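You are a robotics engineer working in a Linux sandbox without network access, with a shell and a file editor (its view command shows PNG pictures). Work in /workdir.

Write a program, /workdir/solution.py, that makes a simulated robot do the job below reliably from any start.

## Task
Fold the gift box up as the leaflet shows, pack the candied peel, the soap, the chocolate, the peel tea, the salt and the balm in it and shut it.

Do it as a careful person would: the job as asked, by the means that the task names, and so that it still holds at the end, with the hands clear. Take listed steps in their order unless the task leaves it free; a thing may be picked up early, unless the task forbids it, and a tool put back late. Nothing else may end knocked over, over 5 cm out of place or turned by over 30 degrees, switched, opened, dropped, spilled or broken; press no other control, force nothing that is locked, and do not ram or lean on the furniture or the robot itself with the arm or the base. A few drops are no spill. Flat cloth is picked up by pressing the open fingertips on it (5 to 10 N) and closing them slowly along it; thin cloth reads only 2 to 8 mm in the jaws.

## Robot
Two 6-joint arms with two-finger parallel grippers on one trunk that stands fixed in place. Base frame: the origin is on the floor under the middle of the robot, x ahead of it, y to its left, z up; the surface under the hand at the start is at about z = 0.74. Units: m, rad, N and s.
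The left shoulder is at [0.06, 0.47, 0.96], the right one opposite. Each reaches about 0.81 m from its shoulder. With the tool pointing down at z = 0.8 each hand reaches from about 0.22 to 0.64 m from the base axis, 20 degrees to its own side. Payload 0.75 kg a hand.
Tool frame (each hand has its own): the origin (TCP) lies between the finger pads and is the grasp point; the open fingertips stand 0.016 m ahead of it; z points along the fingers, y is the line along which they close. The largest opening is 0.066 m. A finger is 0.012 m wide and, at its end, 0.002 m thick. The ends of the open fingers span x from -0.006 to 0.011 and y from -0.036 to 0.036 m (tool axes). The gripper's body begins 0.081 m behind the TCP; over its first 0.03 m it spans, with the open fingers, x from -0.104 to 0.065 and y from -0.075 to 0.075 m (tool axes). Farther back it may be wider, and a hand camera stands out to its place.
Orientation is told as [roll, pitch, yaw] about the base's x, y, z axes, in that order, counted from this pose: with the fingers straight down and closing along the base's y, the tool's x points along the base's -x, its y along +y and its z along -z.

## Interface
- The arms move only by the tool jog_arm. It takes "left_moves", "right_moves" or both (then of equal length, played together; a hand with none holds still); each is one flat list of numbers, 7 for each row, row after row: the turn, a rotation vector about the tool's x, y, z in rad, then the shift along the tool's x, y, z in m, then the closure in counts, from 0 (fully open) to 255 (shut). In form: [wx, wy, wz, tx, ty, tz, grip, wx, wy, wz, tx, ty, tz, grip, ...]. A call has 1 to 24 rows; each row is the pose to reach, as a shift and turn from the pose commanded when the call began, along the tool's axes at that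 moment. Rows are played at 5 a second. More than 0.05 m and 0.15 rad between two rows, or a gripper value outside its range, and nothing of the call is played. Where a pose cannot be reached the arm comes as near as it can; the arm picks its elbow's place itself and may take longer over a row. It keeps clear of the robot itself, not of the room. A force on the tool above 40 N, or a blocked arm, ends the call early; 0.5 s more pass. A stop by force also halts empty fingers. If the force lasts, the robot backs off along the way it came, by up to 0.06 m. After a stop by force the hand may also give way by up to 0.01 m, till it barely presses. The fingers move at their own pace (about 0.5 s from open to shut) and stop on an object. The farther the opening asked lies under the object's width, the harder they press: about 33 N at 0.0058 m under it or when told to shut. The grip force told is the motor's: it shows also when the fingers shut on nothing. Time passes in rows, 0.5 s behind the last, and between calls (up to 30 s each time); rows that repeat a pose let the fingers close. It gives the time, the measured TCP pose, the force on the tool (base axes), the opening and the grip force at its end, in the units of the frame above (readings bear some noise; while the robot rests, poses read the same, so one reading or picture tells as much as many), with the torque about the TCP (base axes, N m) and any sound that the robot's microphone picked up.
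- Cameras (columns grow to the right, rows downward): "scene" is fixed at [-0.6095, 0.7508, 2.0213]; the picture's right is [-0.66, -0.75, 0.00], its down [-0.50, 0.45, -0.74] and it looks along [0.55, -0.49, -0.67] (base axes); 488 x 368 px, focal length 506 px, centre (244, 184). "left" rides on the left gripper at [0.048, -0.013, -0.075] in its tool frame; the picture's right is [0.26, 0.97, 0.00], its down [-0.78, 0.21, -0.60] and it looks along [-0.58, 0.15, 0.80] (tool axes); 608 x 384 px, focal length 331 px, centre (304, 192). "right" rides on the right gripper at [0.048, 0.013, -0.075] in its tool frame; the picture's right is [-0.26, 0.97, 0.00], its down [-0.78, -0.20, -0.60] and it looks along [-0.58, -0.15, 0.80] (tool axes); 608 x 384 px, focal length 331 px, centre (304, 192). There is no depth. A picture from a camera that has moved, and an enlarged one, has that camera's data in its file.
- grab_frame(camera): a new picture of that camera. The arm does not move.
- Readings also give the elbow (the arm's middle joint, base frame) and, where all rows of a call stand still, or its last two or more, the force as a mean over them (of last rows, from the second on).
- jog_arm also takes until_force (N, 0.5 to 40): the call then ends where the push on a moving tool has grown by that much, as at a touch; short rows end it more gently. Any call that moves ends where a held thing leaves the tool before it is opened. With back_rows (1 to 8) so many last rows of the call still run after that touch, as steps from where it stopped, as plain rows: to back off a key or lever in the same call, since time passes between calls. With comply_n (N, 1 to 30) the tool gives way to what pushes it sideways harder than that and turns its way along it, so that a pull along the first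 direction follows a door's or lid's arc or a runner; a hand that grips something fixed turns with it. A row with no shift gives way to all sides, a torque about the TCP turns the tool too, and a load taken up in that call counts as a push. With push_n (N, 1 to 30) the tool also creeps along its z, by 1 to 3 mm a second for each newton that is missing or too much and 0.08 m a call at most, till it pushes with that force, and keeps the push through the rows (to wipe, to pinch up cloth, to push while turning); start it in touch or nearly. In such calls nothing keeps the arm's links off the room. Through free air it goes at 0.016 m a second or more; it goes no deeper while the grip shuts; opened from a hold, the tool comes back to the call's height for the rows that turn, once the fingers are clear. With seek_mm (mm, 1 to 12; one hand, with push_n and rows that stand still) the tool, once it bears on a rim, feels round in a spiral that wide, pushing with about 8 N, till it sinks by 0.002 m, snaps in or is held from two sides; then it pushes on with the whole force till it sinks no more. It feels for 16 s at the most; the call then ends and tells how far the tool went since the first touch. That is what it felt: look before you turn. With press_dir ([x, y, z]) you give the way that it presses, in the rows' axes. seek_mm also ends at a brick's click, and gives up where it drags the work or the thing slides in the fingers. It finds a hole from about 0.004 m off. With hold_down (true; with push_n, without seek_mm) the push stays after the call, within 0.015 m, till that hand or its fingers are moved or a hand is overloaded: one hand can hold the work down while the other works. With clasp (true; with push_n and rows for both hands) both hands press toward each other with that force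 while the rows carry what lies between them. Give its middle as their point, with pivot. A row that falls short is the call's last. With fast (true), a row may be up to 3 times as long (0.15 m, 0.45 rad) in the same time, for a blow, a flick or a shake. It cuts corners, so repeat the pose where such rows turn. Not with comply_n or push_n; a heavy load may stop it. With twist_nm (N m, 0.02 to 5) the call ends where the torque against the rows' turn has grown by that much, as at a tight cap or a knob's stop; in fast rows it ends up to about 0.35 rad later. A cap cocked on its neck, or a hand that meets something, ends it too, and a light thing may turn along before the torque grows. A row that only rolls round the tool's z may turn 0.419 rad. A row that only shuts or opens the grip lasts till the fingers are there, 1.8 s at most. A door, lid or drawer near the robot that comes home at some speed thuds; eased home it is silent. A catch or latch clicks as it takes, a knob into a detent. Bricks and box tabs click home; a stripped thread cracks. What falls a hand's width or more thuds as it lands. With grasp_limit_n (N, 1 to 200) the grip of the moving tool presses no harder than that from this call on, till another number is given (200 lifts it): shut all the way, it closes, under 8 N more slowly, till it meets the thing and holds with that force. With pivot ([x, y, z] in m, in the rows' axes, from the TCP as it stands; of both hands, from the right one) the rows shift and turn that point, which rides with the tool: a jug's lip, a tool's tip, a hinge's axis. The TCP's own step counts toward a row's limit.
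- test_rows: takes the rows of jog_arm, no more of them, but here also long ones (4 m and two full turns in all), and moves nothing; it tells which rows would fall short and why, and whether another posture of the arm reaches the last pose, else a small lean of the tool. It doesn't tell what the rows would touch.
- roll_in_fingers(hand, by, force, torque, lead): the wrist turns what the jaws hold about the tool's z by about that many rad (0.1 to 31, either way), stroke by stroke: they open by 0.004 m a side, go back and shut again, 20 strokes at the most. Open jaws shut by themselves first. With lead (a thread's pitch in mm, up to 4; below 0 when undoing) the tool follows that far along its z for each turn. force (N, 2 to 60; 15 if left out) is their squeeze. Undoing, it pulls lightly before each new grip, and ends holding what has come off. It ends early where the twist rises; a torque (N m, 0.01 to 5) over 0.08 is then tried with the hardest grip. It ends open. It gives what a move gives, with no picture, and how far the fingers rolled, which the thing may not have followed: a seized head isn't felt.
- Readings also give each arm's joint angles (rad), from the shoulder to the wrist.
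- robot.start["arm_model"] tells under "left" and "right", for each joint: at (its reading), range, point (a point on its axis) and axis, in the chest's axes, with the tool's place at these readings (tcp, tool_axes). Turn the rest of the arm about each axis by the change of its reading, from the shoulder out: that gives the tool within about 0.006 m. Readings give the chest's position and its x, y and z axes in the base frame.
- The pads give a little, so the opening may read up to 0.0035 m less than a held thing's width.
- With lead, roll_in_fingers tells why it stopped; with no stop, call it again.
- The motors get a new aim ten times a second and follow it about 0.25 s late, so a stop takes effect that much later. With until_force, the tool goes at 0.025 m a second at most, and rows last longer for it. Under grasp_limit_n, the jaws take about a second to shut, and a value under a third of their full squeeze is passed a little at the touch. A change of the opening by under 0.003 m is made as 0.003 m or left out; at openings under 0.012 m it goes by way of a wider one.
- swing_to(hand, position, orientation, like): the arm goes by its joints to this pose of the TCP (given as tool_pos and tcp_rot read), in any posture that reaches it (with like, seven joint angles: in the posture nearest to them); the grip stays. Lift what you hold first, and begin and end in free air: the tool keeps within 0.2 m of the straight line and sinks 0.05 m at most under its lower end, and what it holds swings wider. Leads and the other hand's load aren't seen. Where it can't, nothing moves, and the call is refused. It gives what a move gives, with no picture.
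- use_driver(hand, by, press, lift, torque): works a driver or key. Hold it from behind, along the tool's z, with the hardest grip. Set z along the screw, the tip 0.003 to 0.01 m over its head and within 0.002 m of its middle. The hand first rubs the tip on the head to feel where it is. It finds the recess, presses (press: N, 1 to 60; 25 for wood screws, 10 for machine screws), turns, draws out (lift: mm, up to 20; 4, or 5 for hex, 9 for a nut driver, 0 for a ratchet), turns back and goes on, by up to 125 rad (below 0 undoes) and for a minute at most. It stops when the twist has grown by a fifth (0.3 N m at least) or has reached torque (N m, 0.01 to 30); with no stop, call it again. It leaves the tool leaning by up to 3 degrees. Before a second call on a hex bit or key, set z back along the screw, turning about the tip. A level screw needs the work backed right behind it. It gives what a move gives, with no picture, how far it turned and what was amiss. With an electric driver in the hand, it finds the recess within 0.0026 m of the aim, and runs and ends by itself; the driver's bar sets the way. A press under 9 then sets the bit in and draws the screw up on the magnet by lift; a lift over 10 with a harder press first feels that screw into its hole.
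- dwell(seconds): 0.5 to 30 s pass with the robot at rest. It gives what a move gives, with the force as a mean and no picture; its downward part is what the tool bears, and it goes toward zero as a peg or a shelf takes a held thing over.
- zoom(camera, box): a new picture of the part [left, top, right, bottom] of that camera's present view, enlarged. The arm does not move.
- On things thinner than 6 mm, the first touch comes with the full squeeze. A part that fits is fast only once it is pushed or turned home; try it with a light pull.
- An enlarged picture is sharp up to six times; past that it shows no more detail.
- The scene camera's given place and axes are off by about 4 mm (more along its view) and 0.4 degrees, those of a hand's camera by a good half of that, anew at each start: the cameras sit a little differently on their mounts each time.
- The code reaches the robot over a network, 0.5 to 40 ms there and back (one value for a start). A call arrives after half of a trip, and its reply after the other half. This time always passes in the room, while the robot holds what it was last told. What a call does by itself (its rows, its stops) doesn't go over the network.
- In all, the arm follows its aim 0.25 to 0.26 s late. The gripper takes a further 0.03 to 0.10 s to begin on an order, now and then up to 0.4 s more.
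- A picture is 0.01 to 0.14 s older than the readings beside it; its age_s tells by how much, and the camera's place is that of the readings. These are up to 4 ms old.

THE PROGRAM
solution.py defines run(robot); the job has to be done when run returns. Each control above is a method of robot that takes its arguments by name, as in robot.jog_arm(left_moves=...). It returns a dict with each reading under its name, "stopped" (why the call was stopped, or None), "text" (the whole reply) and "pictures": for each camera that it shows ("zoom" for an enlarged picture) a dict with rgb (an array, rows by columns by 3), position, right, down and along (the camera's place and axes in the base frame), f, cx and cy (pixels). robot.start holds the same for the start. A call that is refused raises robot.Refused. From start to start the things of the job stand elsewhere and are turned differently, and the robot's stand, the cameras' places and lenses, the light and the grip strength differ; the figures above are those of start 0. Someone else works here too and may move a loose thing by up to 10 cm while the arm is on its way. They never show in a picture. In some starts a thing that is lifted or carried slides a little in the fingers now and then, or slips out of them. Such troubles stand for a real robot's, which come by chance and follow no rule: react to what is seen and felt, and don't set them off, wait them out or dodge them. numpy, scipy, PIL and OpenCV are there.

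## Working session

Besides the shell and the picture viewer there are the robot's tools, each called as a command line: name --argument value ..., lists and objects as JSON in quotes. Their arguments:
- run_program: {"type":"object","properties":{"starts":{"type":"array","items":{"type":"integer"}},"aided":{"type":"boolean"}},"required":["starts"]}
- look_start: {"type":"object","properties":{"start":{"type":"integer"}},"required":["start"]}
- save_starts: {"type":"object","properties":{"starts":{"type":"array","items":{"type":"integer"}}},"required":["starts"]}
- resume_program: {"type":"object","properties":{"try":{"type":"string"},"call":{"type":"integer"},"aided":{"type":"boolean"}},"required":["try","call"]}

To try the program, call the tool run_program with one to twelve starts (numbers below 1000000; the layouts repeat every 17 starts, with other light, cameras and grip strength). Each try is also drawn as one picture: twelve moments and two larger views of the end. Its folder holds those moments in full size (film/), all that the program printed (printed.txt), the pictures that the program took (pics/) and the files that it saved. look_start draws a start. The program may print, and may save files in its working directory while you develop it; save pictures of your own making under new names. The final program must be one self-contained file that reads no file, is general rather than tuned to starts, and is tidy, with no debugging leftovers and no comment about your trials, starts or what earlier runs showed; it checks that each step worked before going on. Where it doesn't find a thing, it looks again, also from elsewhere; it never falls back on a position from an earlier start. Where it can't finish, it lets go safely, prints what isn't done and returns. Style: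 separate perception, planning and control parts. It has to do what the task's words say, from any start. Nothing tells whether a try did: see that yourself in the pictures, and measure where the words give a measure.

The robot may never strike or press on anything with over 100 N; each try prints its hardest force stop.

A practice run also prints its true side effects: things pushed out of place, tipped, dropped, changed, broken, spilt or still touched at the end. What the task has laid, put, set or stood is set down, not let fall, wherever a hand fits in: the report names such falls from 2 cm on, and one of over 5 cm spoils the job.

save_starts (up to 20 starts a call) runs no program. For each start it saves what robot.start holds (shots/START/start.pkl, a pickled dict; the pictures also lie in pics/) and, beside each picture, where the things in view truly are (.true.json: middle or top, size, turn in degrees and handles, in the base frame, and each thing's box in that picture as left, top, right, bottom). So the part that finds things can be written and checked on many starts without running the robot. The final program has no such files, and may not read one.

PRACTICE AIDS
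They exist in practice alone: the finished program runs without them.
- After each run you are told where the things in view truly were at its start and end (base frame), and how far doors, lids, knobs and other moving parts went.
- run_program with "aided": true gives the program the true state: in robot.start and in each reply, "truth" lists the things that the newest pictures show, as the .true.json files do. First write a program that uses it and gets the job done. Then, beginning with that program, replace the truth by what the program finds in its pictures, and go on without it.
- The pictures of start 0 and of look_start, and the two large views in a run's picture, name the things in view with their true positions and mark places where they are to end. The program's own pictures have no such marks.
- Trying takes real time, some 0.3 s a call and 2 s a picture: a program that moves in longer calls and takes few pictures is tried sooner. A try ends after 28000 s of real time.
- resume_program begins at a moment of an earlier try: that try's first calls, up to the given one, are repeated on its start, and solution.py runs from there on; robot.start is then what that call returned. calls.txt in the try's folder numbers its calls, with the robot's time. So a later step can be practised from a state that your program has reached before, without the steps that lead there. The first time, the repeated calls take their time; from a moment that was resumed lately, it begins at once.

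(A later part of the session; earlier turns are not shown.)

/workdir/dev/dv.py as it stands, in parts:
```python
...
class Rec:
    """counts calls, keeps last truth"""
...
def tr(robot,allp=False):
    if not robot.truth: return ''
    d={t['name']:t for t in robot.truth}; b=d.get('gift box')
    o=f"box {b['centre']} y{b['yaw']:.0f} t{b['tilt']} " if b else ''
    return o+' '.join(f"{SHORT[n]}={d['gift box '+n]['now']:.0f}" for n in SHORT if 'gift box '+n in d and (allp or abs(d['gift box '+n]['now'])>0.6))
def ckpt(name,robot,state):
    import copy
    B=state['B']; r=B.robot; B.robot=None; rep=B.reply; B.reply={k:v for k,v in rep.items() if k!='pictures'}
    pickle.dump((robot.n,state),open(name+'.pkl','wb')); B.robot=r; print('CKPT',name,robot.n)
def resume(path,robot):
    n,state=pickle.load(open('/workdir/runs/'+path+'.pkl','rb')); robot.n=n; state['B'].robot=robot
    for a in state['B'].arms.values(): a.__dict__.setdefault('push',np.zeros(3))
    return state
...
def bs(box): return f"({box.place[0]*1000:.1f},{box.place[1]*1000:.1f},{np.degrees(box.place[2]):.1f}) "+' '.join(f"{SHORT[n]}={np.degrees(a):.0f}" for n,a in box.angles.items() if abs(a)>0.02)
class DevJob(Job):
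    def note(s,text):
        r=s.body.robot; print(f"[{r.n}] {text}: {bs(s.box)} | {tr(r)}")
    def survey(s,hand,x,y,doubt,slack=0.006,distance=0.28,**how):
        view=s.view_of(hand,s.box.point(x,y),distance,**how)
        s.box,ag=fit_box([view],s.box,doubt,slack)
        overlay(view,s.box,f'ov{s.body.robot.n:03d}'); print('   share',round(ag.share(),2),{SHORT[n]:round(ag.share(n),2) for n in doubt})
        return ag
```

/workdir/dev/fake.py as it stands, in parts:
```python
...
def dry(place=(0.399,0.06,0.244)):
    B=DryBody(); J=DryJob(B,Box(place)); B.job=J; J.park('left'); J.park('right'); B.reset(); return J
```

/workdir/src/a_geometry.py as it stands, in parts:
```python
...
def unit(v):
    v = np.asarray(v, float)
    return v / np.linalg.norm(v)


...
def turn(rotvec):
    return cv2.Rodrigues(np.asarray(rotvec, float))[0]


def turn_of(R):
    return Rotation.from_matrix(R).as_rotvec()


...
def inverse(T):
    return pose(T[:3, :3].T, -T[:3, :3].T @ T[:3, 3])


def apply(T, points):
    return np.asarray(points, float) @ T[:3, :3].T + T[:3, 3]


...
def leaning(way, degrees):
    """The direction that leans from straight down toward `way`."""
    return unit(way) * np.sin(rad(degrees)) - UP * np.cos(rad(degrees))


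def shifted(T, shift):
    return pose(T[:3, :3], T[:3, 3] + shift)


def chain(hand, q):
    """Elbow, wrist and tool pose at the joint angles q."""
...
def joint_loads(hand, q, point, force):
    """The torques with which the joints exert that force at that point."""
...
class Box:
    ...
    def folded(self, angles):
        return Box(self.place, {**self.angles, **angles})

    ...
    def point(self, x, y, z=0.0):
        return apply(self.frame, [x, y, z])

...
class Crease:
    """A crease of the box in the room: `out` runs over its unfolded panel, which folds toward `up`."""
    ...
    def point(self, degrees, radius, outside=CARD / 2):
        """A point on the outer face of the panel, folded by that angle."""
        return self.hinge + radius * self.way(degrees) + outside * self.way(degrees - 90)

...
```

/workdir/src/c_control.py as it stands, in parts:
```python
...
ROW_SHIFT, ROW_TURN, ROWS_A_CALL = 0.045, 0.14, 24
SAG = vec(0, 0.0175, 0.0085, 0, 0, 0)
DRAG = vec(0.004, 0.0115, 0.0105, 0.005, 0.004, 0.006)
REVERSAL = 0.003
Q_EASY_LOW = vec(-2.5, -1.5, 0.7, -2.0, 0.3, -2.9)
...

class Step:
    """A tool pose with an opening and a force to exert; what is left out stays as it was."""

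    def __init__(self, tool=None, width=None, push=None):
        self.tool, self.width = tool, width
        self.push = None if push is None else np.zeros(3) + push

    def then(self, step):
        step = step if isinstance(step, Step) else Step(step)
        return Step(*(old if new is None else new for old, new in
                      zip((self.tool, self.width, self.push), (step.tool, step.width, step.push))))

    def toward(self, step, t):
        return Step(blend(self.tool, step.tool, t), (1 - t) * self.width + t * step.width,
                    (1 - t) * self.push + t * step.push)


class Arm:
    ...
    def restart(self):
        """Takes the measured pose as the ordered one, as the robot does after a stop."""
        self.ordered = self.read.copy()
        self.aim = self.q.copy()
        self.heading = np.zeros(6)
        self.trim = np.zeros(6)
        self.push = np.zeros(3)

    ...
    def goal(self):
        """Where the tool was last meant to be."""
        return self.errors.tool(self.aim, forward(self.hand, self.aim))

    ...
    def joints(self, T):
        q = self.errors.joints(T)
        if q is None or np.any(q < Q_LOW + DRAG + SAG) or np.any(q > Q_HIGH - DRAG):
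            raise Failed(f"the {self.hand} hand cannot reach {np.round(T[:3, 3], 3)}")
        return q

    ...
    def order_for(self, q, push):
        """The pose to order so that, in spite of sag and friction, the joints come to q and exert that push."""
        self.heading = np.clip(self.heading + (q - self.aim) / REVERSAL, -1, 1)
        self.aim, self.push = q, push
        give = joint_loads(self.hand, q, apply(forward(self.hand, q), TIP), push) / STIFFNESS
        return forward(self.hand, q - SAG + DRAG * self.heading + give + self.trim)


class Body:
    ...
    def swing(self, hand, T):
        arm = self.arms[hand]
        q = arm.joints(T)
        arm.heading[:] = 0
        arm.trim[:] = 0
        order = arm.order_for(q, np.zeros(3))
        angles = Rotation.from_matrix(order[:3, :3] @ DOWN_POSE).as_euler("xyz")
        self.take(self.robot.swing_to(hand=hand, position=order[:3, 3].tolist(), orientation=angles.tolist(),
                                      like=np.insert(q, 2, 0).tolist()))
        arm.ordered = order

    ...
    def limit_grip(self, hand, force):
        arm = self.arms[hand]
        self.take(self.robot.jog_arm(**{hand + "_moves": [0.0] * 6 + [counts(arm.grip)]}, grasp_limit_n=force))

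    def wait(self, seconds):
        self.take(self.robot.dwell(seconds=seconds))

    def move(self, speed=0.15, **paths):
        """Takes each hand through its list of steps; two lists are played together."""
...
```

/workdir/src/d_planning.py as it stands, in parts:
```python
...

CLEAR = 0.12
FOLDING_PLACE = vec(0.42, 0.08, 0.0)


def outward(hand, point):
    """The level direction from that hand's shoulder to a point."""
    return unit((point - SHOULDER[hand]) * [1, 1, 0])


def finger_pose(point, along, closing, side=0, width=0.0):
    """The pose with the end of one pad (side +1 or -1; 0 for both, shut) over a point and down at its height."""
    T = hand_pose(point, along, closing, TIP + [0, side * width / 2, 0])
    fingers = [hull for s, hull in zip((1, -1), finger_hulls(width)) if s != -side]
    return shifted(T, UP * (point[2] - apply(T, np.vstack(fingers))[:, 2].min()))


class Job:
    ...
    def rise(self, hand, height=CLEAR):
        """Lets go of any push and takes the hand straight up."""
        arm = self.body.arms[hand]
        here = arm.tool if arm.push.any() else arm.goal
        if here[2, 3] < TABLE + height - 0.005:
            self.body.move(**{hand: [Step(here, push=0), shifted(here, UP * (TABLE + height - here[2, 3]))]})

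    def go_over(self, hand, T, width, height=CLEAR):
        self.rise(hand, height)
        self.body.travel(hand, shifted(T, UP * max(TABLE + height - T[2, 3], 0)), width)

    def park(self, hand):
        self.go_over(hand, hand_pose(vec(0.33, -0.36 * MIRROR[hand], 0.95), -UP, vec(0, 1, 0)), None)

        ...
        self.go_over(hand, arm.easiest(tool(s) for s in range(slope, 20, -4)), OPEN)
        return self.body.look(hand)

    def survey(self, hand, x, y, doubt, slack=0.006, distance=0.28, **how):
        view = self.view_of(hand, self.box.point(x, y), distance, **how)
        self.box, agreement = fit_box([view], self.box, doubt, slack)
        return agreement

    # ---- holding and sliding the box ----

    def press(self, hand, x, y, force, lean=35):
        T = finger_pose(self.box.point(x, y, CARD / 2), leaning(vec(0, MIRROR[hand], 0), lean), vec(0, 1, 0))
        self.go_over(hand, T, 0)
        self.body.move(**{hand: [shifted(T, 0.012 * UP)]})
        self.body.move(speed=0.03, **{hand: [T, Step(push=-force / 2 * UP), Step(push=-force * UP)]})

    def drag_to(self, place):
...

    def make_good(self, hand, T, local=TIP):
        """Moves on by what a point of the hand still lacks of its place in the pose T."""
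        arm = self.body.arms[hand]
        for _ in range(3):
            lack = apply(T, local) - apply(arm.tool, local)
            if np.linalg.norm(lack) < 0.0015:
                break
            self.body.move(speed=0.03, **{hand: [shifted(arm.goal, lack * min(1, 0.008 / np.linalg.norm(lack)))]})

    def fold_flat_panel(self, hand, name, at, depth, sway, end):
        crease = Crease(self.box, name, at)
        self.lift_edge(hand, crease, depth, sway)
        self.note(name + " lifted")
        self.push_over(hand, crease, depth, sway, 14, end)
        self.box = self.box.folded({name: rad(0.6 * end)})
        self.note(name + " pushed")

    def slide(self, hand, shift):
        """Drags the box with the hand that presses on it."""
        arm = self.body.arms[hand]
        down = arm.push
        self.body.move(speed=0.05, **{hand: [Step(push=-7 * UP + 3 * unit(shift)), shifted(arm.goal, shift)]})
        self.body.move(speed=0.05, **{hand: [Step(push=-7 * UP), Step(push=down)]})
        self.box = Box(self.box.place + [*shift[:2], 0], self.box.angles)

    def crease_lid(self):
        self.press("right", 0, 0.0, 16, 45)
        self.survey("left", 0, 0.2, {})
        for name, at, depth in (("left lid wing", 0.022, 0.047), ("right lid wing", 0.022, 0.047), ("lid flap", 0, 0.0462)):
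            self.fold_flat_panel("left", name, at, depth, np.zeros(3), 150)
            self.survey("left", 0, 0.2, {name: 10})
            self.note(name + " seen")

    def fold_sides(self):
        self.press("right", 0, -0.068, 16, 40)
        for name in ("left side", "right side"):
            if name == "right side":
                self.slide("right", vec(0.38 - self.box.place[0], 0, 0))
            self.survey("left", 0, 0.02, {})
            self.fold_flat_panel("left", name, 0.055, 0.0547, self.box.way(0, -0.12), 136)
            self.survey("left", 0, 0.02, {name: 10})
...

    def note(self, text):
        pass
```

```bash
cd /workdir && cat src/b_perception.py
```

```text
# ======================================================================
# Perception
# ======================================================================

def camera_pose(picture):
    u, _, v = np.linalg.svd(np.column_stack([picture["right"], picture["down"], picture["along"]]))
    return pose(u @ v, picture["position"])


def sample(image, uv):
    grid = uv.reshape(-1, 1, 2) if uv.ndim == 2 else uv
    grid = grid.astype(np.float32)
    return cv2.remap(image, grid[..., 0], grid[..., 1], cv2.INTER_LINEAR).reshape(uv.shape[:-1] + image.shape[2:])


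def in_front(points, near=0.01):
    """The part of a polygon (camera frame) that lies before the camera."""
    kept = []
    for a, b in zip(points, np.roll(points, -1, 0)):
        if a[2] >= near:
            kept.append(a)
        if (a[2] >= near) != (b[2] >= near):
            kept.append(a + (b - a) * (near - a[2]) / (b[2] - a[2]))
    return np.array(kept)


class View:
    """A picture from a hand's camera, with the arm's state at that time."""

    def __init__(self, picture, hand, told_mount, width, errors):
        self.rgb, self.f = picture["rgb"], picture["f"]
        self.centre = vec(picture["cx"] - 0.5, picture["cy"] - 0.5)
        self.shape = self.rgb.shape[:2]
        self.hand, self.told_mount, self.width = hand, told_mount, width
        self.read = camera_pose(picture) @ inverse(told_mount)
        self.q = joints_for(hand, self.read)
        self.camera = self.camera_by(errors)
        soft = cv2.GaussianBlur(self.rgb.astype(np.float32), (0, 0), 0.7)
        self.warmth = soft[..., 0] - soft[..., 2]
        tint = np.log(soft[..., 0] + 12) - np.log(soft[..., 2] + 12)
        self.tint = tint
        self.hidden = np.zeros(self.shape, np.float32)
        for hull in finger_hulls(width):
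            self.hide(apply(inverse(errors.mount(told_mount)), hull), 8 if errors.values.any() else 20)

    def camera_by(self, errors):
        return errors.tool(self.q, self.read) @ errors.mount(self.told_mount)

    def pixels(self, Q):
        """Pixels of points given in the camera's frame."""
        return self.centre + self.f * Q[..., :2] / np.maximum(Q[..., 2:], 1e-3)

    def project(self, P):
        return self.pixels(apply(inverse(self.camera), P))

    def on_plane(self, uv, z):
        rays = np.concatenate([(uv - self.centre) / self.f, np.ones(uv.shape[:-1] + (1,))], -1) @ self.camera[:3, :3].T
        return self.camera[:3, 3] + rays * ((z - self.camera[2, 3]) / np.minimum(rays[..., 2:], -1e-3))

    def hide(self, Q, margin, near=0.006):
        """Marks what the convex body with the corners Q (camera frame) covers."""
        front, back = Q[Q[:, 2] >= near], Q[Q[:, 2] < near]
        if len(front) == 0:
            return
        if len(back):
            t = (near - front[:, None, 2]) / (back[None, :, 2] - front[:, None, 2])
            front = np.vstack([front, (front[:, None] + t[..., None] * (back[None] - front[:, None])).reshape(-1, 3)])
        hull = cv2.convexHull(np.clip(self.pixels(front), -2e4, 2e4).astype(np.int32))
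        cv2.fillConvexPoly(self.hidden, hull, 1.0)
        cv2.polylines(self.hidden, [hull], True, 1.0, 2 * margin)

    def card_edges(self, uv, outward, reach, hidden=None):
        """How far along `outward` the card ends, near each pixel uv, and where such an end was found."""
        k = 3
        steps = np.arange(-reach - k, reach + k + 1.0)
        line = uv[:, None] + steps[None, :, None] * outward[:, None]
        warmth, tint = sample(self.warmth, line), sample(self.tint, line)
        lost = sample(1 - (self.hidden if hidden is None else hidden), line) < 0.99

        def at(offset):
            return slice(k + offset, len(steps) - k + offset)

        drop = warmth[:, at(-1)] - warmth[:, at(1)] + 0.5 * (warmth[:, at(-2)] - warmth[:, at(2)])
        fits = (tint[:, at(-3)] > 0.2) & (tint[:, at(-3)] - tint[:, at(3)] > 0.15) & ~lost[:, at(-3)] & ~lost[:, at(3)]
        score = np.where(fits, drop, 0) * np.exp(-0.5 * (steps[at(0)] / (0.9 * reach)) ** 2)
        i, j = np.arange(len(uv)), np.clip(score.argmax(1), 1, score.shape[1] - 2)
        a, b, c = drop[i, j - 1], drop[i, j], drop[i, j + 1]
        offset = steps[at(0)][j] + np.clip(0.5 * (a - c) / np.minimum(a - 2 * b + c, -1e-3), -1, 1)
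        visible = ~lost[:, len(steps) // 2]
        return offset, (score[i, j] > 8) & visible, visible


def _rim_points(step=0.004):
    rows = []
    for index, name in enumerate(NAMES):
        for a, b in zip(OUTLINES[name], np.roll(OUTLINES[name], -1, 0)):
            n = int(np.linalg.norm(b - a) / step)
            rows += [[index, *(a + (k + 0.5) / n * (b - a)), *unit(b - a)] for k in range(n)]
    rows = np.array(rows)
    return rows[:, 0].astype(int), rows[:, 1:4], rows[:, 4:]


def _carried_by(name):
    return [] if name is None else [name] + _carried_by(PANELS[name][0])


RIM_PANEL, RIM_POINT, RIM_WAY = _rim_points()
MOVES = np.array([[crease in _carried_by(name) for crease in NAMES] for name in NAMES])


def box_mask(view, box, camera=None):
    to_camera = inverse(view.camera if camera is None else camera)
    mask = np.zeros(view.shape, np.uint8)
    for name, frame in box.frames().items():
        Q = in_front(apply(to_camera @ frame, OUTLINES[name]))
        if len(Q) > 2:
            cv2.fillPoly(mask, [np.round(np.clip(view.pixels(Q), -3e4, 3e4) * 16).astype(np.int32)], 1, 8, 4)
    return mask.astype(np.float32)


def silhouette(view, box, camera):
    """Points on the box's outline as seen: their panels, places (camera frame) and outward ways (picture)."""
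    frames = box.frames()
    T = np.array([inverse(camera) @ frames[name] for name in NAMES])[RIM_PANEL]
    Q = np.einsum("nij,nj->ni", T[:, :3, :3], RIM_POINT) + T[:, :3, 3]
    uv = view.pixels(Q)
    along = view.pixels(Q + 1e-3 * np.einsum("nij,nj->ni", T[:, :3, :3], RIM_WAY)) - uv
    outward = along[:, ::-1] * [1, -1] / (np.linalg.norm(along, axis=1, keepdims=True) + 1e-9)
    mask = box_mask(view, box, camera)
    step = sample(mask, uv - 3 * outward) - sample(mask, uv + 3 * outward)
    outward *= np.sign(step)[:, None]
    keep = ((abs(step) > 0.8) & (Q[:, 2] > 0.03) & (sample(mask, uv + 6 * outward) < 0.2)
            & np.all((uv > 5) & (uv < vec(*view.shape[::-1]) - 6), axis=1))
    face = T[:, :3, 2]
    Q = Q + face * np.sign(((view.pixels(Q + 1e-3 * face) - uv) * outward).sum(1))[:, None] * CARD / 2
    return RIM_PANEL[keep], Q[keep], outward[keep]


def pixel_rates(view, Q, outward):
    """Pixels moved outward for each metre that the points Q move (camera frame)."""
    return np.column_stack([outward, -(outward * Q[:, :2]).sum(1) / Q[:, 2]]) * view.f / Q[:, 2:]


def robust_step(J, offsets, prior, pull, reach):
    """Least squares that lets go of strays; gives the step, its information and the residuals."""
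    x = np.zeros(J.shape[1])
    for scale in (1.0, 0.5, 0.25, 0.25, 0.25, 0.25):
        weight = 1 / (1 + ((offsets - J @ x) / (scale * reach)) ** 2) / (reach / 3) ** 2
        information = (J * weight[:, None]).T @ J
        x = np.linalg.solve(information + prior, (J * weight[:, None]).T @ offsets + prior @ pull)
    return x, information, offsets - J @ x


def fit_camera(view, box, camera, reaches=(40, 40, 30, 20, 14, 10, 6, 4, 3, 3)):
    """The camera's pose by the box's outline, its information, and the share of the outline that agrees."""
    prior = np.diag([1 / 0.02 ** 2] * 3 + [1 / 0.004 ** 2] * 3)
    for reach in reaches:
        _, Q, outward = silhouette(view, box, camera)
        if len(Q) < 20:
            return None
        offsets, found, visible = view.card_edges(view.pixels(Q), outward, reach)
        if found.sum() < 20:
            return None
        rates = pixel_rates(view, Q[found], outward[found])
        J = -np.hstack([np.cross(Q[found], rates), rates])
        x, information, rest = robust_step(J, offsets[found], prior, np.zeros(6), reach)
        camera = camera @ twist(x)
    return camera, information, (abs(rest) < 1).sum() / max(visible.sum(), 60)


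def fit_box(views, box, doubt, slack=0.01, reaches=(30, 20, 14, 10, 6, 4, 3, 3)):
    """The box as the views show it, and the share of each panel's outline that agrees.

    `doubt` tells for some creases by how many degrees they may be off; `slack` does so for the place, in m.
    """
    spread = np.r_[slack, slack, slack * 6, [rad(doubt.get(name, 0.5)) for name in NAMES[1:]],
                   np.tile([0.002] * 3 + [0.0006] * 3, len(views))]
    first = np.r_[box.place, list(box.angles.values()), np.zeros(6 * len(views))]
    x, n = first.copy(), 2 + len(NAMES)
    for reach in reaches:
        creases = [Crease(box, name) for name in NAMES[1:]]
        blocks, offsets, panels, shown = [], [], [], []
        for k, view in enumerate(views):
            camera = view.camera @ twist(x[n + 6 * k:n + 6 * k + 6])
            panel, Q, outward = silhouette(view, box, camera)
            if len(Q) == 0:
                continue
            offset, found, visible = view.card_edges(view.pixels(Q), outward, reach)
            shown.append(panel[visible])
            panel, Q = panel[found], Q[found]
            rates = pixel_rates(view, Q, outward[found])
            P, ways = apply(camera, Q), rates @ camera[:3, :3].T
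            J = np.zeros((len(Q), len(x)))
            J[:, :2] = ways[:, :2]
            J[:, 2] = (np.cross(UP, P - box.point(0, 0)) * ways).sum(1)
            for c, crease in enumerate(creases):
                J[:, 3 + c] = (np.cross(crease.axis, P - crease.hinge) * ways).sum(1) * MOVES[panel, c + 1]
            J[:, n + 6 * k:n + 6 * k + 6] = -np.hstack([np.cross(Q, rates), rates])
            blocks.append(J), offsets.append(offset[found]), panels.append(panel)
        if sum(map(len, blocks)) < 20:
            return box, Agreement(np.zeros(0, int), np.zeros(0, int))
        step, _, rest = robust_step(np.vstack(blocks), np.concatenate(offsets), np.diag(4 / spread ** 2), first - x,
                                    reach)
        x += step
        box = Box(x[:3], dict(zip(NAMES[1:], x[3:n])))
    return box, Agreement(np.concatenate(shown), np.concatenate(panels)[abs(rest) < 1.5])


class Agreement:
    """For each panel, how many points of its outline should be seen, and how many were."""

    def __init__(self, shown, found):
        self.shown, self.found = (np.bincount(panels, minlength=len(NAMES)) for panels in (shown, found))

    def share(self, *names):
        picks = [NAMES.index(name) for name in names or NAMES]
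        return self.found[picks].sum() / max(self.shown[picks].sum(), 10 if names else 40)


def search_blank(view):
    """Likely places of the flat blank, by matching its shape with the card seen on the table."""
    cell, low = 0.006, vec(-0.15, -0.55)
    grid = low + cell * np.stack(np.mgrid[:190, :200], -1)
    Q = apply(inverse(view.camera), np.concatenate([grid, np.full(grid.shape[:2] + (1,), TABLE)], -1))
    uv = view.pixels(Q)
    seen = sample(1 - view.hidden, uv) * (Q[..., 2] > 0.02)
    evidence = (np.where(sample(view.tint, uv) > 0.25, 1.0, -1.0) * seen).astype(np.float32)
    half, found = 60, []
    for yaw in np.arange(-np.pi, np.pi, rad(6)):
        shape = np.zeros((2 * half + 1,) * 2, np.float32)
        for name in NAMES:
            corners = (OUTLINES[name] @ turn([0, 0, yaw]).T)[:, 1::-1] / cell + half
            cv2.fillPoly(shape, [np.round(corners * 16).astype(np.int32)], 1.0, 8, 4)
        score = cv2.matchTemplate(evidence, shape, cv2.TM_CCORR)
        at = np.unravel_index(score.argmax(), score.shape)
        found.append((score.max(), [*(low + cell * (np.array(at) + half)), yaw]))
    return [place for _, place in sorted(found, key=lambda item: -item[0])[:8]]


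def finger_edges():
    """Points and ways along the fingers' outline as their own camera sees it, and a point within."""
    y, rows = OPEN / 2, []
    lines = (((0.0008, y, 0.016), (0.0074, y, 0.016), 8),
             ((-0.0014, y + 0.0002, 0.014), (-0.0149, y + 0.0038, -0.024), 16),
             ((0.0095, y + 0.0041, 0.013), (0.0152, y + 0.015, -0.014), 16))
    for side in (vec(1, 1, 1), vec(1, -1, 1)):
        for a, b, n in lines:
            a, b = side * a, side * b
            rows += [[a + t * (b - a), unit(b - a), side * (0.002, y + 0.004, -0.002)] for t in np.linspace(0, 1, n)]
    return np.moveaxis(np.array(rows), 1, 0)


def find_fingertips(views):
    """Where the middle between the open fingertips lies in the camera's frame, from views over the card."""
    to_camera = inverse(views[0].told_mount)
    points, ways, within = finger_edges()
    shift, nothing = np.zeros(3), np.zeros(views[0].shape, np.float32)
    for reach in (30, 30, 18, 10, 5, 3, 3):
        Q = apply(to_camera, points) + shift
        uv = views[0].pixels(Q)
        along = views[0].pixels(Q + 1e-3 * ways @ to_camera[:3, :3].T) - uv
        inward = along[:, ::-1] * [1, -1] / np.linalg.norm(along, axis=1, keepdims=True)
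        inward *= np.sign(((views[0].pixels(apply(to_camera, within) + shift) - uv) * inward).sum(1))[:, None]
        seen = [view.card_edges(uv, inward, reach, nothing) for view in views]
        J = np.vstack([pixel_rates(views[0], Q, inward)[found] for _, found, _ in seen])
        offsets = np.concatenate([offsets[found] for offsets, found, _ in seen])
        x, information, _ = robust_step(J, offsets, np.eye(3) / 0.003 ** 2, -shift, reach)
        shift += x
    return apply(to_camera, TIP) + shift, information


def whitener(information, noise):
    """Weights for a measurement with that information and some further, independent noise."""
    n = len(information)
    covariance = np.linalg.inv(information + 1e-3 * np.eye(n)) + np.diag(np.square(noise))
    return np.linalg.cholesky(np.linalg.inv(covariance)).T


def calibrate(sightings, fingertips, places):
    """The errors of both arms and the blank's places that best explain all sightings.

    A sighting is (view, number of the blank's place, camera pose in the blank's frame, information).
    """
    n = len(ArmErrors.SPREAD)
    weights = [whitener(information / 4, [0.0015] * 3 + [0.0004] * 3) for *_, information in sightings]
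    tip_weights = {hand: whitener(information / 4, [0.0002] * 3) for hand, (_, information) in fingertips.items()}
    mounts = {view.hand: view.told_mount for view, *_ in sightings}

    def unpack(x):
        return {hand: ArmErrors(hand, x[k * n:(k + 1) * n]) for k, hand in enumerate(HANDS)}, x[2 * n:].reshape(-1, 3)

    def misfit(x):
        errors, places = unpack(x)
        rows = [x[:2 * n] / np.tile(ArmErrors.SPREAD, 2)]
        for hand, (tip, _) in fingertips.items():
            rows.append(tip_weights[hand] @ (apply(inverse(errors[hand].mount(mounts[hand])), TIP) - tip))
        for (view, number, camera, _), weight in zip(sightings, weights):
            seen = Box(places[number]).frame @ camera
            rows.append(weight @ twist_of(inverse(seen) @ view.camera_by(errors[view.hand])))
        return np.concatenate(rows)

    x = np.r_[np.zeros(2 * n), np.ravel(places)]
    x = least_squares(misfit, x, x_scale=0.01, max_nfev=15).x
    x = least_squares(misfit, x, x_scale=0.01, loss="soft_l1", f_scale=2.0, max_nfev=15).x
    rest = np.sqrt((misfit(x)[-6 * len(sightings):].reshape(-1, 6) ** 2).mean(1))
    return (*unpack(x), rest)
```

```bash
cd /workdir && cat dev/load.py dev/dv.py dev/fake.py dev/t1.py dev/an_sag.py; cat solution.py; ls runs start0/pics
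```

```text
"""dev: load all src files in one namespace"""
import glob
for _f in sorted(glob.glob('/workdir/src/*.py')):
    exec(compile(open(_f).read(),_f,'exec'),globals())
np.set_printoptions(precision=1,suppress=True,linewidth=200)
from load import *
import pickle,os,json
from PIL import Image
class Rec:
    """counts calls, keeps last truth"""
    def __init__(s,robot): s._r=robot; s.n=0; s.start=robot.start; s.Refused=robot.Refused; s.truth=robot.start.get('truth'); s.log=[]
    def __getattr__(s,k):
        f=getattr(s._r,k)
        def g(**kw):
            s.n+=1; r=f(**kw)
            if r.get('truth'): s.truth=r['truth']
            if r.get('stopped'): print('  STOP',s.n,r['stopped'])
            for key in r:
                if 'sound' in key or 'heard' in key: print('  SOUND',s.n,r[key])
            return r
        return g
SHORT={'right side':'RS','left side':'LS','right back ear':'RBE','left back ear':'LBE','right front ear':'RFE','left front ear':'LFE','front wall':'FW','wall top':'WT','inner wall':'IW','back wall':'BW','lid':'LID','right lid wing':'RW','left lid wing':'LW','lid flap':'FLAP'}
LONG={v:k for k,v in SHORT.items()}
def tr(robot,allp=False):
    if not robot.truth: return ''
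    d={t['name']:t for t in robot.truth}; b=d.get('gift box')
    o=f"box {b['centre']} y{b['yaw']:.0f} t{b['tilt']} " if b else ''
    return o+' '.join(f"{SHORT[n]}={d['gift box '+n]['now']:.0f}" for n in SHORT if 'gift box '+n in d and (allp or abs(d['gift box '+n]['now'])>0.6))
def ckpt(name,robot,state):
    import copy
    B=state['B']; r=B.robot; B.robot=None; rep=B.reply; B.reply={k:v for k,v in rep.items() if k!='pictures'}
    pickle.dump((robot.n,state),open(name+'.pkl','wb')); B.robot=r; print('CKPT',name,robot.n)
def resume(path,robot):
    n,state=pickle.load(open('/workdir/runs/'+path+'.pkl','rb')); robot.n=n; state['B'].robot=robot
    for a in state['B'].arms.values(): a.__dict__.setdefault('push',np.zeros(3))
    return state
def lean(way,a): return unit(way)*np.sin(rad(a))-UP*np.cos(rad(a))
PARK={'left':pose(DOWN_POSE,[0.3,0.45,1.0]),'right':pose(DOWN_POSE,[0.3,-0.45,1.0])}
def devcal(B,n=5):
    rng=np.random.default_rng(2); s=B.robot.start
    v=View(s['pictures']['left'],'left',B.arms['left'].told_mount,OPEN,ArmErrors('left'))
    fits=[(fit_camera(v,Box(p),v.camera),p) for p in search_blank(v)[:5]]
    r,place=max([f for f in fits if f[0]],key=lambda f:f[0][2]); box=Box(place); S=[];V={h:[] for h in HANDS}
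    for hand,other in (('left','right'),('right','left')):
        B.swing(other,PARK[other]); k=0; arm=B.arms[hand]
        while k<n:
            p=rng.uniform([0.25,-0.2,0.82],[0.5,0.3,0.96])
            R=turn(np.append(rng.normal(0,0.4,2),0))@turn([0,0,rng.uniform(-3,3)])@DOWN_POSE
            if R[2,2]>-0.75: continue
            q=joints_for(hand,pose(R,p))
            if q is None or q[1]>1.15 or q[2]<0.3 or abs(q[3])>1.5 or q[4]>2.1 or q[4]<0.3 or abs(q[5])>2.9: continue
            cam=pose(R,p)@arm.told_mount; _,Q,_=silhouette(v,box,cam)
            if len(Q)==0 or (sample(v.hidden if hand=='left' else v.hidden[:,::-1].copy(),v.pixels(Q))<0.5).sum()<170: continue
            try: B.swing(hand,pose(R,p))
            except B.robot.Refused: continue
            w=B.look(hand); V[hand].append(w)
            fits=[(fit_camera(w,Box(p),w.camera),p) for p in [place]+search_blank(w)[:3]]
            r,pl=max([f for f in fits if f[0]],key=lambda f:f[0][2])
            if r[2]>0.85: S.append((w,0,inverse(Box(pl).frame)@r[0],r[1])); k+=1
    E,pl,rest=calibrate(S,{h:find_fingertips(V[h]) for h in HANDS},[place]); print('cal',pl*1000,rest)
    for h in HANDS: B.arms[h].errors=E[h]
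    return Box(pl[0])
def snap(robot,P,half=0.1):
    c=pickle.load(open('/workdir/dev/scene_cam.pkl','rb')) if 'pictures' not in robot.start or 'scene' not in robot.start['pictures'] else robot.start['pictures']['scene']
    q=np.asarray(P)-c['position']; d=q@c['along']; u=c['cx']+c['f']*q@c['right']/d; v=c['cy']+c['f']*q@c['down']/d; w=c['f']*half/d
    robot.zoom(camera='scene',box=[int(max(u-w,0)),int(max(v-.75*w,0)),int(min(u+w,488)),int(min(v+.75*w,368))])
def setcam(i):
    c=pickle.load(open(f'/workdir/shots/{i}/start.pkl','rb'))['pictures']['scene']; pickle.dump(c,open('/workdir/dev/scene_cam.pkl','wb'))

def hold(B,hand,P,z,y,force=15):
    H=hand_pose(P,z,y); B.swing(hand,shifted(H,[0,0,0.09])); B.move(**{hand:[Step(shifted(H,[0,0,0.012]),0)]}); B.move(speed=0.03,**{hand:[H,Step(push=-force/2*UP),Step(push=-force*UP)]})
    return H

def overlay(view,box,name=None):
    im=view.rgb.copy(); im[view.hidden>0]=im[view.hidden>0]//2+np.uint8([0,0,60])
    for n,F in box.frames().items():
        Q=in_front(apply(inverse(view.camera)@F,OUTLINES[n]))
        if len(Q)>2: cv2.polylines(im,[np.round(np.clip(view.pixels(Q),-3e4,3e4)*16).astype(np.int32)],True,(0,255,0),1,cv2.LINE_AA,4)
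    if name: Image.fromarray(im).save(name+'.png')
    return im
def bs(box): return f"({box.place[0]*1000:.1f},{box.place[1]*1000:.1f},{np.degrees(box.place[2]):.1f}) "+' '.join(f"{SHORT[n]}={np.degrees(a):.0f}" for n,a in box.angles.items() if abs(a)>0.02)
class DevJob(Job):
    def note(s,text):
        r=s.body.robot; print(f"[{r.n}] {text}: {bs(s.box)} | {tr(r)}")
    def survey(s,hand,x,y,doubt,slack=0.006,distance=0.28,**how):
        view=s.view_of(hand,s.box.point(x,y),distance,**how)
        s.box,ag=fit_box([view],s.box,doubt,slack)
        overlay(view,s.box,f'ov{s.body.robot.n:03d}'); print('   share',round(ag.share(),2),{SHORT[n]:round(ag.share(n),2) for n in doubt})
        return ag
"""kinematic dry run: checks reach and clearances"""
from dv import *
from scipy.spatial import cKDTree, ConvexHull
def surf(h,step=0.008):
    H=ConvexHull(h); out=[]
    for s in H.simplices:
        a,b,c=h[s]; n=int(max(np.linalg.norm(a-b),np.linalg.norm(a-c),np.linalg.norm(b-c))/step)+1
        out+=[a+(b-a)*i/n+(c-a)*j/n for i in range(n+1) for j in range(n+1-i)]
    out=np.array(out); return out[np.unique(np.round(out/step*1.3),axis=0,return_index=True)[1]]
_H=hand_hulls(0); FP=[surf(h) for h in _H[:2]]; BP=np.vstack([surf(h,0.012) for h in _H[2:]])
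def pts(hand,q,w):
    e,wr,T=chain(hand,q)
    return apply(T,np.vstack([FP[0]+[0,w/2,0],FP[1]-[0,w/2,0]])),apply(T,BP),e+(wr-e)*np.linspace(0,1,12)[:,None]
class DryBody(Body):
    def __init__(s,start=11):
        class R: pass
        r=R(); r.start=pickle.load(open(f'/workdir/shots/{start}/start.pkl','rb')); super().__init__(r); s.reset(); s.job=None; s.rows=0
    def reset(s): s.m=dict(hands=9,table=9,stand=9,leaf=9,box=9,bend=9,q1=0,q5=0,q4=9,q3=0)
    def report(s,tag): print(f"{tag:22s}",' '.join(f"{k}={v*1000:.0f}" if k in('hands','table','stand','leaf','box') else f"{k}={v:.2f}" for k,v in s.m.items()),'rows',s.rows); s.reset()
    def play(s,plan,**kw):
        for row in zip(*plan.values()):
            s.rows+=1
            for h,(q,st) in zip(plan,row):
                a=s.arms[h]; a.aim=a.q=q; a.read=forward(h,q); a.grip=a.width=st.width; a.push=st.push
            P={h:pts(h,a.q,a.width) for h,a in s.arms.items()}; m=s.m
            L,R=[np.vstack(P[h][:2]) for h in HANDS]
            m['hands']=min(m['hands'],cKDTree(L).query(R,distance_upper_bound=0.1)[0].min(),cKDTree(L).query(P['right'][2])[0].min()-0.04,cKDTree(R).query(P['left'][2])[0].min()-0.04)
            for h in plan:
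                A=np.vstack(P[h][:2]); q=s.arms[h].q
                m['table']=min(m['table'],P[h][1][:,2].min()-TABLE)
                m['stand']=min(m['stand'],np.maximum(A[:,0]-0.183,A[:,2]-0.835).min())
                m['leaf']=min(m['leaf'],np.maximum.reduce([0.61+(A[:,2]-TABLE)*0.35-A[:,0],A[:,1]-0.2,A[:,2]-1.05]).min())
                if s.job is not None:
                    fr=s.job.box.frames(); rim=np.einsum('nij,nj->ni',np.array([fr[n] for n in NAMES])[RIM_PANEL][:,:3],np.c_[RIM_POINT,np.ones(len(RIM_POINT))])
                    m['box']=min(m['box'],cKDTree(rim).query(P[h][1])[0].min())
                m['bend']=min(m['bend'],q[2]-CRANK); m['q1']=max(m['q1'],q[1]); m['q5']=max(m['q5'],abs(q[5])); m['q4']=min(m['q4'],q[4]); m['q3']=max(m['q3'],abs(q[3]))
        return True
    def limit_grip(s,h,f): pass
    def wait(s,t): s.rows+=int(t*5)
    def look(s,h): return None
    def swing(s,h,T): s.travel(h,T)
class DryJob(Job):
    def note(s,text): s.body.report(text)
    def survey(s,hand,x,y,doubt,slack=0.006,distance=0.28,**how): s.view_of(hand,s.box.point(x,y),distance,**how)
def dry(place=(0.399,0.06,0.244)):
    B=DryBody(); J=DryJob(B,Box(place)); B.job=J; J.park('left'); J.park('right'); B.reset(); return J
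import sys; sys.path.insert(0,'/workdir/dev')
from fake import *
J=dry(); J.drag_to(FOLDING_PLACE); J.note('drag'); J.crease_lid(); J.fold_sides()
import sys; sys.path.insert(0,'/workdir/dev')
from dv import *
np.set_printoptions(precision=1,suppress=True,linewidth=200)
for st in (11,20):
    log=pickle.load(open(f'runs/020_start{st}/log.pkl','rb'))
    for hand in HANDS:
        L=[l for l in log if l[0]==hand and l[1]!=3]
        aim=np.array([l[2] for l in L]); h=np.array([l[3] for l in L]); qo=np.array([l[4] for l in L]); q=np.array([l[5] for l in L]); tag=np.array([l[1] for l in L])
        e=(q-qo)*1000
        def grav(q):
            el,wr,T=chain(hand,q)
            g=joint_loads(hand,q,apply(T,[0,0,-0.11]),-UP*1.0)
            f=joint_loads(hand,q,(el+wr)/2,-UP*1.0); f[3:]=0
            u=joint_loads(hand,q,(el+SHOULDER[hand])/2,-UP*1.0); u[2:]=0
            return g+f*0.9+u*0.8
        G=np.array([grav(x) for x in aim])
        print(st,hand,'now rms',((q-aim)*1000).std(0),'mean',((q-aim)*1000).mean(0))
        print('  after wait',np.std([(b[5]-a[5])*1000 for a,b in zip(log,log[1:]) if b[1]==3 and b[0]==hand],0))
        for j in range(6):
            out=''
            for name,A in (('1,h',np.c_[np.ones(len(e)),h[:,j]]),('g,h',np.c_[G[:,j],h[:,j]]),('1,g,h,|g|h',np.c_[np.ones(len(e)),G[:,j],h[:,j],abs(G[:,j])*h[:,j]])):
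                c=np.linalg.lstsq(A,e[:,j],rcond=None)[0]; r=e[:,j]-A@c
                out+=f"  {name}: {c} rms {r.std():.1f}"
            print('   j',j,out,np.array([r[tag==t].std() for t in range(3)]))
import sys; sys.path.insert(0,'/workdir/dev')
from dv import *
def run(robot):
    B=Body(robot); rng=np.random.default_rng(1); log=[]
    J=Job(B,Box([0.42,0.05,0]))
    for hand in HANDS: B.swing(hand,shifted(B.arms[hand].tool,0.01*UP))
    for hand in HANDS:
        J.park(OTHER[hand]); arm=B.arms[hand]; k=0
        while k<18:
            p=rng.uniform([0.3,-0.12,0.84],[0.54,0.36,0.9])*[1,-MIRROR[hand],1]
            R=turn(np.append(rng.normal(0,0.3,2),0))@turn([0,0,rng.uniform(-1.5,1.5)])@DOWN_POSE
            T=pose(R,p)
            if R[2,2]>-0.8 or not arm.at_ease(T): continue
            def rec(tag): log.append((hand,tag,arm.aim.copy(),arm.heading.copy(),joints_for(hand,arm.ordered),arm.q.copy(),arm.force.copy()))
            B.travel(hand,T); rec(0); k+=1
            for d,sp in (([0,0,-0.03],0.15),(rng.normal(0,0.008,3),0.03)):
                T2=shifted(arm.goal,np.array(d,float))
                if arm.at_ease(T2): B.move(speed=sp,**{hand:[T2]}); rec(1 if sp>0.1 else 2)
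            if k%2==0: B.wait(1.0); rec(3)
    pickle.dump(log,open('log.pkl','wb'))
runs:
002_start1
003_start7
004_start7
005_start7
006_start0
006_start3
007_start0
008_start11
009_start11
010_start11
011_start11
012_start11
013_start11
014_start11
015_start11
016_start11
017_start11
018_start11
019_start11
019_start20
019_start3
020_start11
020_start20

start0/pics:
000_left.json
000_left.png
000_right.json
000_right.png
000_scene.json
000_scene.png
```

View /workdir/start0/pics/000_scene.png

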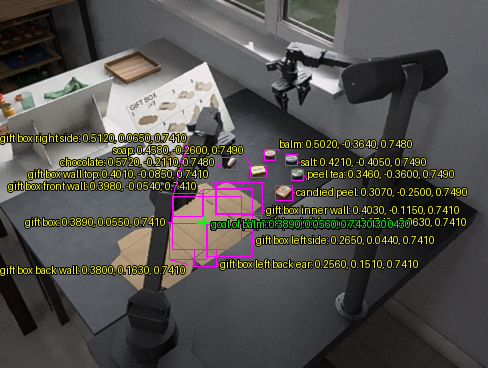

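```bash
cd /workdir && cp -r src src_v1 && python3 - <<'E'
import re
p='src/c_control.py'; s=open(p).read()
s=s.replace("""SAG = vec(0, 0.0175, 0.0085, 0, 0, 0)
DRAG = vec(0.004, 0.0115, 0.0105, 0.005, 0.004, 0.006)
""","""SAG_RATE = vec(0, 0.0223, 0.028, 0.11, 0.085, 0)
DRAG = vec(0.0038, 0.0133, 0.009, 0.0028, 0.0026, 0.006)
""")
s=s.replace("""class Step:""","""def sag(hand, q):
    \"\"\"How far the joints give under the arm's weight.\"\"\"
    elbow, wrist, tool = chain(hand, q)
    load = joint_loads(hand, q, apply(tool, [0, 0, -0.11]), -UP)
    load[:3] += joint_loads(hand, q, (elbow + wrist) / 2, -0.9 * UP)[:3]
    load[:2] += joint_loads(hand, q, (elbow + SHOULDER[hand]) / 2, -0.8 * UP)[:2]
    return SAG_RATE * load


class Step:""")
s=s.replace("np.any(q < Q_LOW + DRAG + SAG) or np.any(q > Q_HIGH - DRAG)","np.any(q < Q_LOW + 0.03) or np.any(q > Q_HIGH - 0.015)")
s=s.replace("q - SAG + DRAG * self.heading + give + self.trim","q - sag(self.hand, q) + DRAG * self.heading + give")
s=s.replace("        self.trim = np.zeros(6)\n","").replace("        arm.trim[:] = 0\n","")
open(p,'w').write(s)

p='src/d_planning.py'; s=open(p).read()
a=s.index("    # ---- holding and sliding the box ----"); b=s.index("    def note(self, text):")
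s=s[:a]+'''    def make_good(self, hand, T, local=TIP):
        """Moves on by what a point of the hand still lacks of its place in the pose T."""
        arm = self.body.arms[hand]
        for _ in range(3):
            lack = apply(T, local) - apply(arm.tool, local)
            if np.linalg.norm(lack) < 0.0015:
                break
            self.body.move(speed=0.03, **{hand: [shifted(arm.goal, lack * min(1, 0.008 / np.linalg.norm(lack)))]})

    # ---- holding and sliding the box ----

    def hold(self, hand, x, y, force, lean):
        """Presses both open fingertips on a panel that lies flat."""
        T = finger_pose(self.box.point(x, y, CARD / 2), leaning(self.box.way(0, MIRROR[hand]), lean),
                        self.box.way(-MIRROR[hand], 0), 0, OPEN)
        self.go_over(hand, T, OPEN)
        self.body.move(**{hand: [shifted(T, 0.012 * UP)]})
        self.body.move(speed=0.03, **{hand: [T, Step(push=-force / 2 * UP), Step(push=-force * UP)]})

    def drag(self, hand, place):
        """Slides the box to that place with the hand that holds it."""
        arm = self.body.arms[hand]
        grip = inverse(self.box.frame) @ arm.tool
        way = self.box.place + np.outer(np.linspace(0.25, 1, 4), place - self.box.place)
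        held = inverse(self.box.frame) @ arm.goal
        self.body.move(speed=0.05, **{hand: [Box(p).frame @ held for p in way]})
        aim = np.array(place)
        for _ in range(4):
            now = arm.tool @ inverse(grip)
            reached = vec(*(arm.tool[:2, 3] - turn([0, 0, turn_of(now[:3, :3])[2]])[:2] @ grip[:3, 3]),
                          turn_of(now[:3, :3])[2])
            lack = place - reached
            if np.all(abs(lack) < [0.003, 0.003, 0.02]):
                break
            aim += np.clip(lack, [-0.015, -0.015, -0.1], [0.015, 0.015, 0.1])
            self.body.move(speed=0.05, **{hand: [Box(aim).frame @ held]})
        self.body.move(speed=0.05, **{hand: [Box(reached).frame @ held]})
        self.box = Box(reached, self.box.angles)

    # ---- folding a panel that lies flat ----

    def outer_side(self, hand, crease):
        """Which finger is the outer one: so that the camera is on the side of the hand's shoulder."""
        camera = np.cross(crease.out, -crease.up)
        return 1 if camera @ outward(hand, crease.hinge) < 0 else -1

    def stroke(self, hand, crease, depth, sway, rest, end=None, first=False):
        """One finger pins the card behind a crease; the other takes the panel's edge up and, given an end, over."""
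        body, side = self.body, self.outer_side(hand, crease)
        reach, height = depth * np.cos(rad(rest)), depth * np.sin(rad(rest))
        back = min(OPEN - 0.006 - reach + FLARE * height, 0.032)
        pin = crease.hinge - back * crease.out + CARD / 2 * crease.up

        def rolled(degrees, gap):
            return finger_pose(pin, unit(-crease.way(degrees + 90) + sway), side * crease.way(degrees), -side, gap)

        def carried(degrees):
            """The panel's fold and the opening while the edge sticks to the finger."""
            lead = np.arcsin(min((height + back * np.sin(rad(degrees))) / depth, 0.94))
            return degrees + np.degrees(lead), depth * np.cos(lead) + back * np.cos(rad(degrees)) - FLARE * height

        start = rolled(-2.4, OPEN)
        if first:
            self.go_over(hand, start, OPEN)
        body.limit_grip(hand, 7)
        body.move(**{hand: [shifted(start, 0.01 * UP)]})
        self.make_good(hand, shifted(start, 0.01 * UP))
        body.move(speed=0.03, **{hand: [shifted(body.arms[hand].goal, -0.01 * UP), Step(push=-9 * UP),
                                        Step(push=-18 * UP)]})
        gap = carried(0)[1]
        body.move(speed=0.02, **{hand: [Step(rolled(-2.4, gap), gap - 0.002)] + [Step(width=gap - 0.006)] * 4})
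        self.note("  touch")
        roll = 42 if end is None else 33
        body.move(speed=0.03, **{hand: [Step(rolled(a, carried(a)[1]), carried(a)[1] - 0.006)
                                        for a in np.linspace(0, roll, 7)]})
        fold, gap = carried(roll)
        if end is not None:
            self.note("  rolled")
            body.limit_grip(hand, 25)
            last = (back * np.sin(rad(end)) + CARD / 2) / np.sin(rad(end - roll))
            body.move(speed=0.01, **{hand: [Step(rolled(roll, last), last - 0.0015, -22 * UP)]})
            fold, gap = end, last
        body.wait(6.0)
        self.note(f"  held {fold:.0f} gap {gap * 1000:.1f}")
        body.move(speed=0.02, **{hand: [Step(rolled(roll, OPEN), OPEN, -12 * UP)]})
        body.move(speed=0.06, **{hand: [Step(push=0), shifted(rolled(roll, OPEN), 0.006 * UP)]})
        return 0.59 * fold

    def fold_flat_panel(self, hand, name, at, depth, sway, end):
        crease, rest = Crease(self.box, name, at), 0
        while rest < 42:
            rest = self.stroke(hand, crease, depth, sway, rest, first=rest == 0)
            self.note(f"{name} lifted {rest:.0f}")
        rest = self.stroke(hand, crease, depth, sway, rest, end)
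        self.box = self.box.folded({name: rad(rest)})
        self.note(name + " folded")

'''+s[b:]
s=s.replace("CLEAR = 0.12\n","CLEAR = 0.12\nFLARE = 0.096\n")
open(p,'w').write(s)

p='dev/dv.py'; s=open(p).read()
s=s.replace("""r=s.body.robot; print(f"[{r.n}] {text}: {bs(s.box)} | {tr(r)}")""","""r=s.body.robot
        if text.startswith(' '):
            if not s.verbose: return
            a=s.body.arms[s.watch]; r.grab_frame(camera=s.watch)
            print(f"[{r.n}] {text}: w={a.width*1000:.1f} F={a.force} err={(a.tool[:3,3]-a.goal[:3,3])*1000} | {tr(r)}"); return
        print(f"[{r.n}] {text}: {bs(s.box)} | {tr(r)}")
    verbose=True; watch='left'""")
open(p,'w').write(s)
E
cat > dev/t1.py <<'E'
import sys; sys.path.insert(0,'/workdir/dev')
from fake import *
J=dry(); J.hold('left',0,0.05,10,10); J.drag('left',FOLDING_PLACE); J.note('drag')
Z=np.zeros(3)
J.fold_flat_panel('left','left side',0.04,0.0547,J.box.way(0,-0.1),139)
J.fold_flat_panel('left','right side',0.055,0.0547,J.box.way(0,-0.25),139)
J.fold_flat_panel('left','left lid wing',0.018,0.047,Z,155)
J.fold_flat_panel('left','right lid wing',0.018,0.047,J.box.way(0,-0.2),155)
J.fold_flat_panel('left','lid flap',0,0.0462,Z,155)
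E
sed -i 's/def note(s,text): s.body.report(text)/def note(s,text):\n        if not text.startswith(" "): s.body.report(text)/' dev/fake.py; python3 dev/t1.py
```

```text
drag                   hands=376 table=72 stand=118 leaf=148 box=71 bend=1.35 q1=0.71 q5=0.99 q4=0.69 q3=0.19 rows 39
left side lifted 27    hands=378 table=44 stand=33 leaf=148 box=42 bend=1.11 q1=0.89 q5=1.03 q4=0.60 q3=0.54 rows 107
left side lifted 47    hands=390 table=41 stand=41 leaf=154 box=40 bend=1.06 q1=0.93 q5=1.02 q4=0.61 q3=0.53 rows 171
left side folded       hands=390 table=47 stand=53 leaf=157 box=46 bend=1.07 q1=0.90 q5=1.02 q4=0.63 q3=0.49 rows 244
right side lifted 27   hands=386 table=39 stand=109 leaf=17 box=46 bend=0.61 q1=1.05 q5=1.14 q4=0.21 q3=1.64 rows 313
right side lifted 47   hands=442 table=36 stand=138 leaf=26 box=44 bend=0.76 q1=1.01 q5=1.14 q4=0.21 q3=1.73 rows 377
right side folded      hands=441 table=42 stand=141 leaf=39 box=43 bend=0.85 q1=0.97 q5=1.14 q4=0.20 q3=1.00 rows 450
left lid wing lifted 31 hands=428 table=45 stand=44 leaf=79 box=45 bend=1.46 q1=0.71 q5=1.32 q4=0.24 q3=0.70 rows 522
left lid wing lifted 58 hands=557 table=40 stand=53 leaf=136 box=45 bend=1.46 q1=0.75 q5=1.32 q4=0.45 q3=0.25 rows 588
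left lid wing folded   hands=557 table=49 stand=63 leaf=146 box=45 bend=1.50 q1=0.70 q5=1.31 q4=0.47 q3=0.24 rows 664Traceback (most recent call last):
  File "/workdir/dev/t1.py", line 8, in <module>
    J.fold_flat_panel('left','right lid wing',0.018,0.047,J.box.way(0,-0.2),155)
    ~~~~~~~~~~~~~~~~~^^^^^^^^^^^^^^^^^^^^^^^^^^^^^^^^^^^^^^^^^^^^^^^^^^^^^^^^^^^
  File "/workdir/src/d_planning.py", line 153, in fold_flat_panel
    rest = self.stroke(hand, crease, depth, sway, rest, first=rest == 0)
  File "/workdir/src/d_planning.py", line 135, in stroke
    body.move(speed=0.03, **{hand: [Step(rolled(a, carried(a)[1]), carried(a)[1] - 0.006)
    ~~~~~~~~~^^^^^^^^^^^^^^^^^^^^^^^^^^^^^^^^^^^^^^^^^^^^^^^^^^^^^^^^^^^^^^^^^^^^^^^^^^^^
                                    for a in np.linspace(0, roll, 7)]})
                                    ^^^^^^^^^^^^^^^^^^^^^^^^^^^^^^^^^^^
  File "/workdir/src/c_control.py", line 177, in move
    plan[hand] += [(self.arms[hand].joints(step.tool), step) for step in steps]
                    ~~~~~~~~~~~~~~~~~~~~~~^^^^^^^^^^^
  File "/workdir/src/c_control.py", line 93, in joints
    raise Failed(f"the {self.hand} hand cannot reach {np.round(T[:3, 3], 3)}")
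load.Failed: the left hand cannot reach [0.5 0.3 0.8]
```

```bash
cd /workdir && sed -i "s/0.018,0.047,J.box.way(0,-0.2),155/0.018,0.047,J.box.way(0,0.15),155/" dev/t1.py && python3 dev/t1.py | tail -6; cat > solution.py <<'E'
import sys; sys.path.insert(0,'/workdir/dev')
from dv import *
def run(robot):
    robot=Rec(robot); S=resume('008_start11/cal',robot); B=S['B']; J=DevJob(B,S['box'])
    J.park('right')
    J.hold('left',0,0.05,10,5); J.drag('left',FOLDING_PLACE); J.note('dragged'); J.rise('left')
    J.survey('left',0,0.1,{},0.02); J.note('seen')
    ckpt('drag',robot,dict(B=B,box=J.box))
    J.fold_flat_panel('left','left side',0.04,0.0547,J.box.way(0,-0.1),139)
    J.survey('left',0,0.05,{'left side':10}); J.note('seen')
    J.fold_flat_panel('left','left lid wing',0.018,0.047,np.zeros(3),155)
    J.survey('left',0,0.15,{'left lid wing':10}); J.note('seen')
E
```

```text
right lid wing lifted 31 hands=531 table=45 stand=120 leaf=51 box=29 bend=1.03 q1=0.85 q5=1.30 q4=0.45 q3=1.63 rows 733
right lid wing lifted 58 hands=530 table=40 stand=123 leaf=53 box=28 bend=1.14 q1=0.82 q5=1.11 q4=0.45 q3=1.69 rows 799
right lid wing folded  hands=529 table=49 stand=132 leaf=55 box=28 bend=1.19 q1=0.80 q5=1.10 q4=0.44 q3=1.31 rows 875
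lid flap lifted 32     hands=494 table=45 stand=152 leaf=99 box=29 bend=1.53 q1=0.70 q5=0.96 q4=0.46 q3=1.14 rows 952
lid flap lifted 60     hands=480 table=39 stand=173 leaf=107 box=24 bend=1.49 q1=0.74 q5=0.96 q4=0.63 q3=0.62 rows 1018
lid flap folded        hands=488 table=49 stand=173 leaf=109 box=29 bend=1.52 q1=0.69 q5=0.91 q4=0.64 q3=0.58 rows 1094
```

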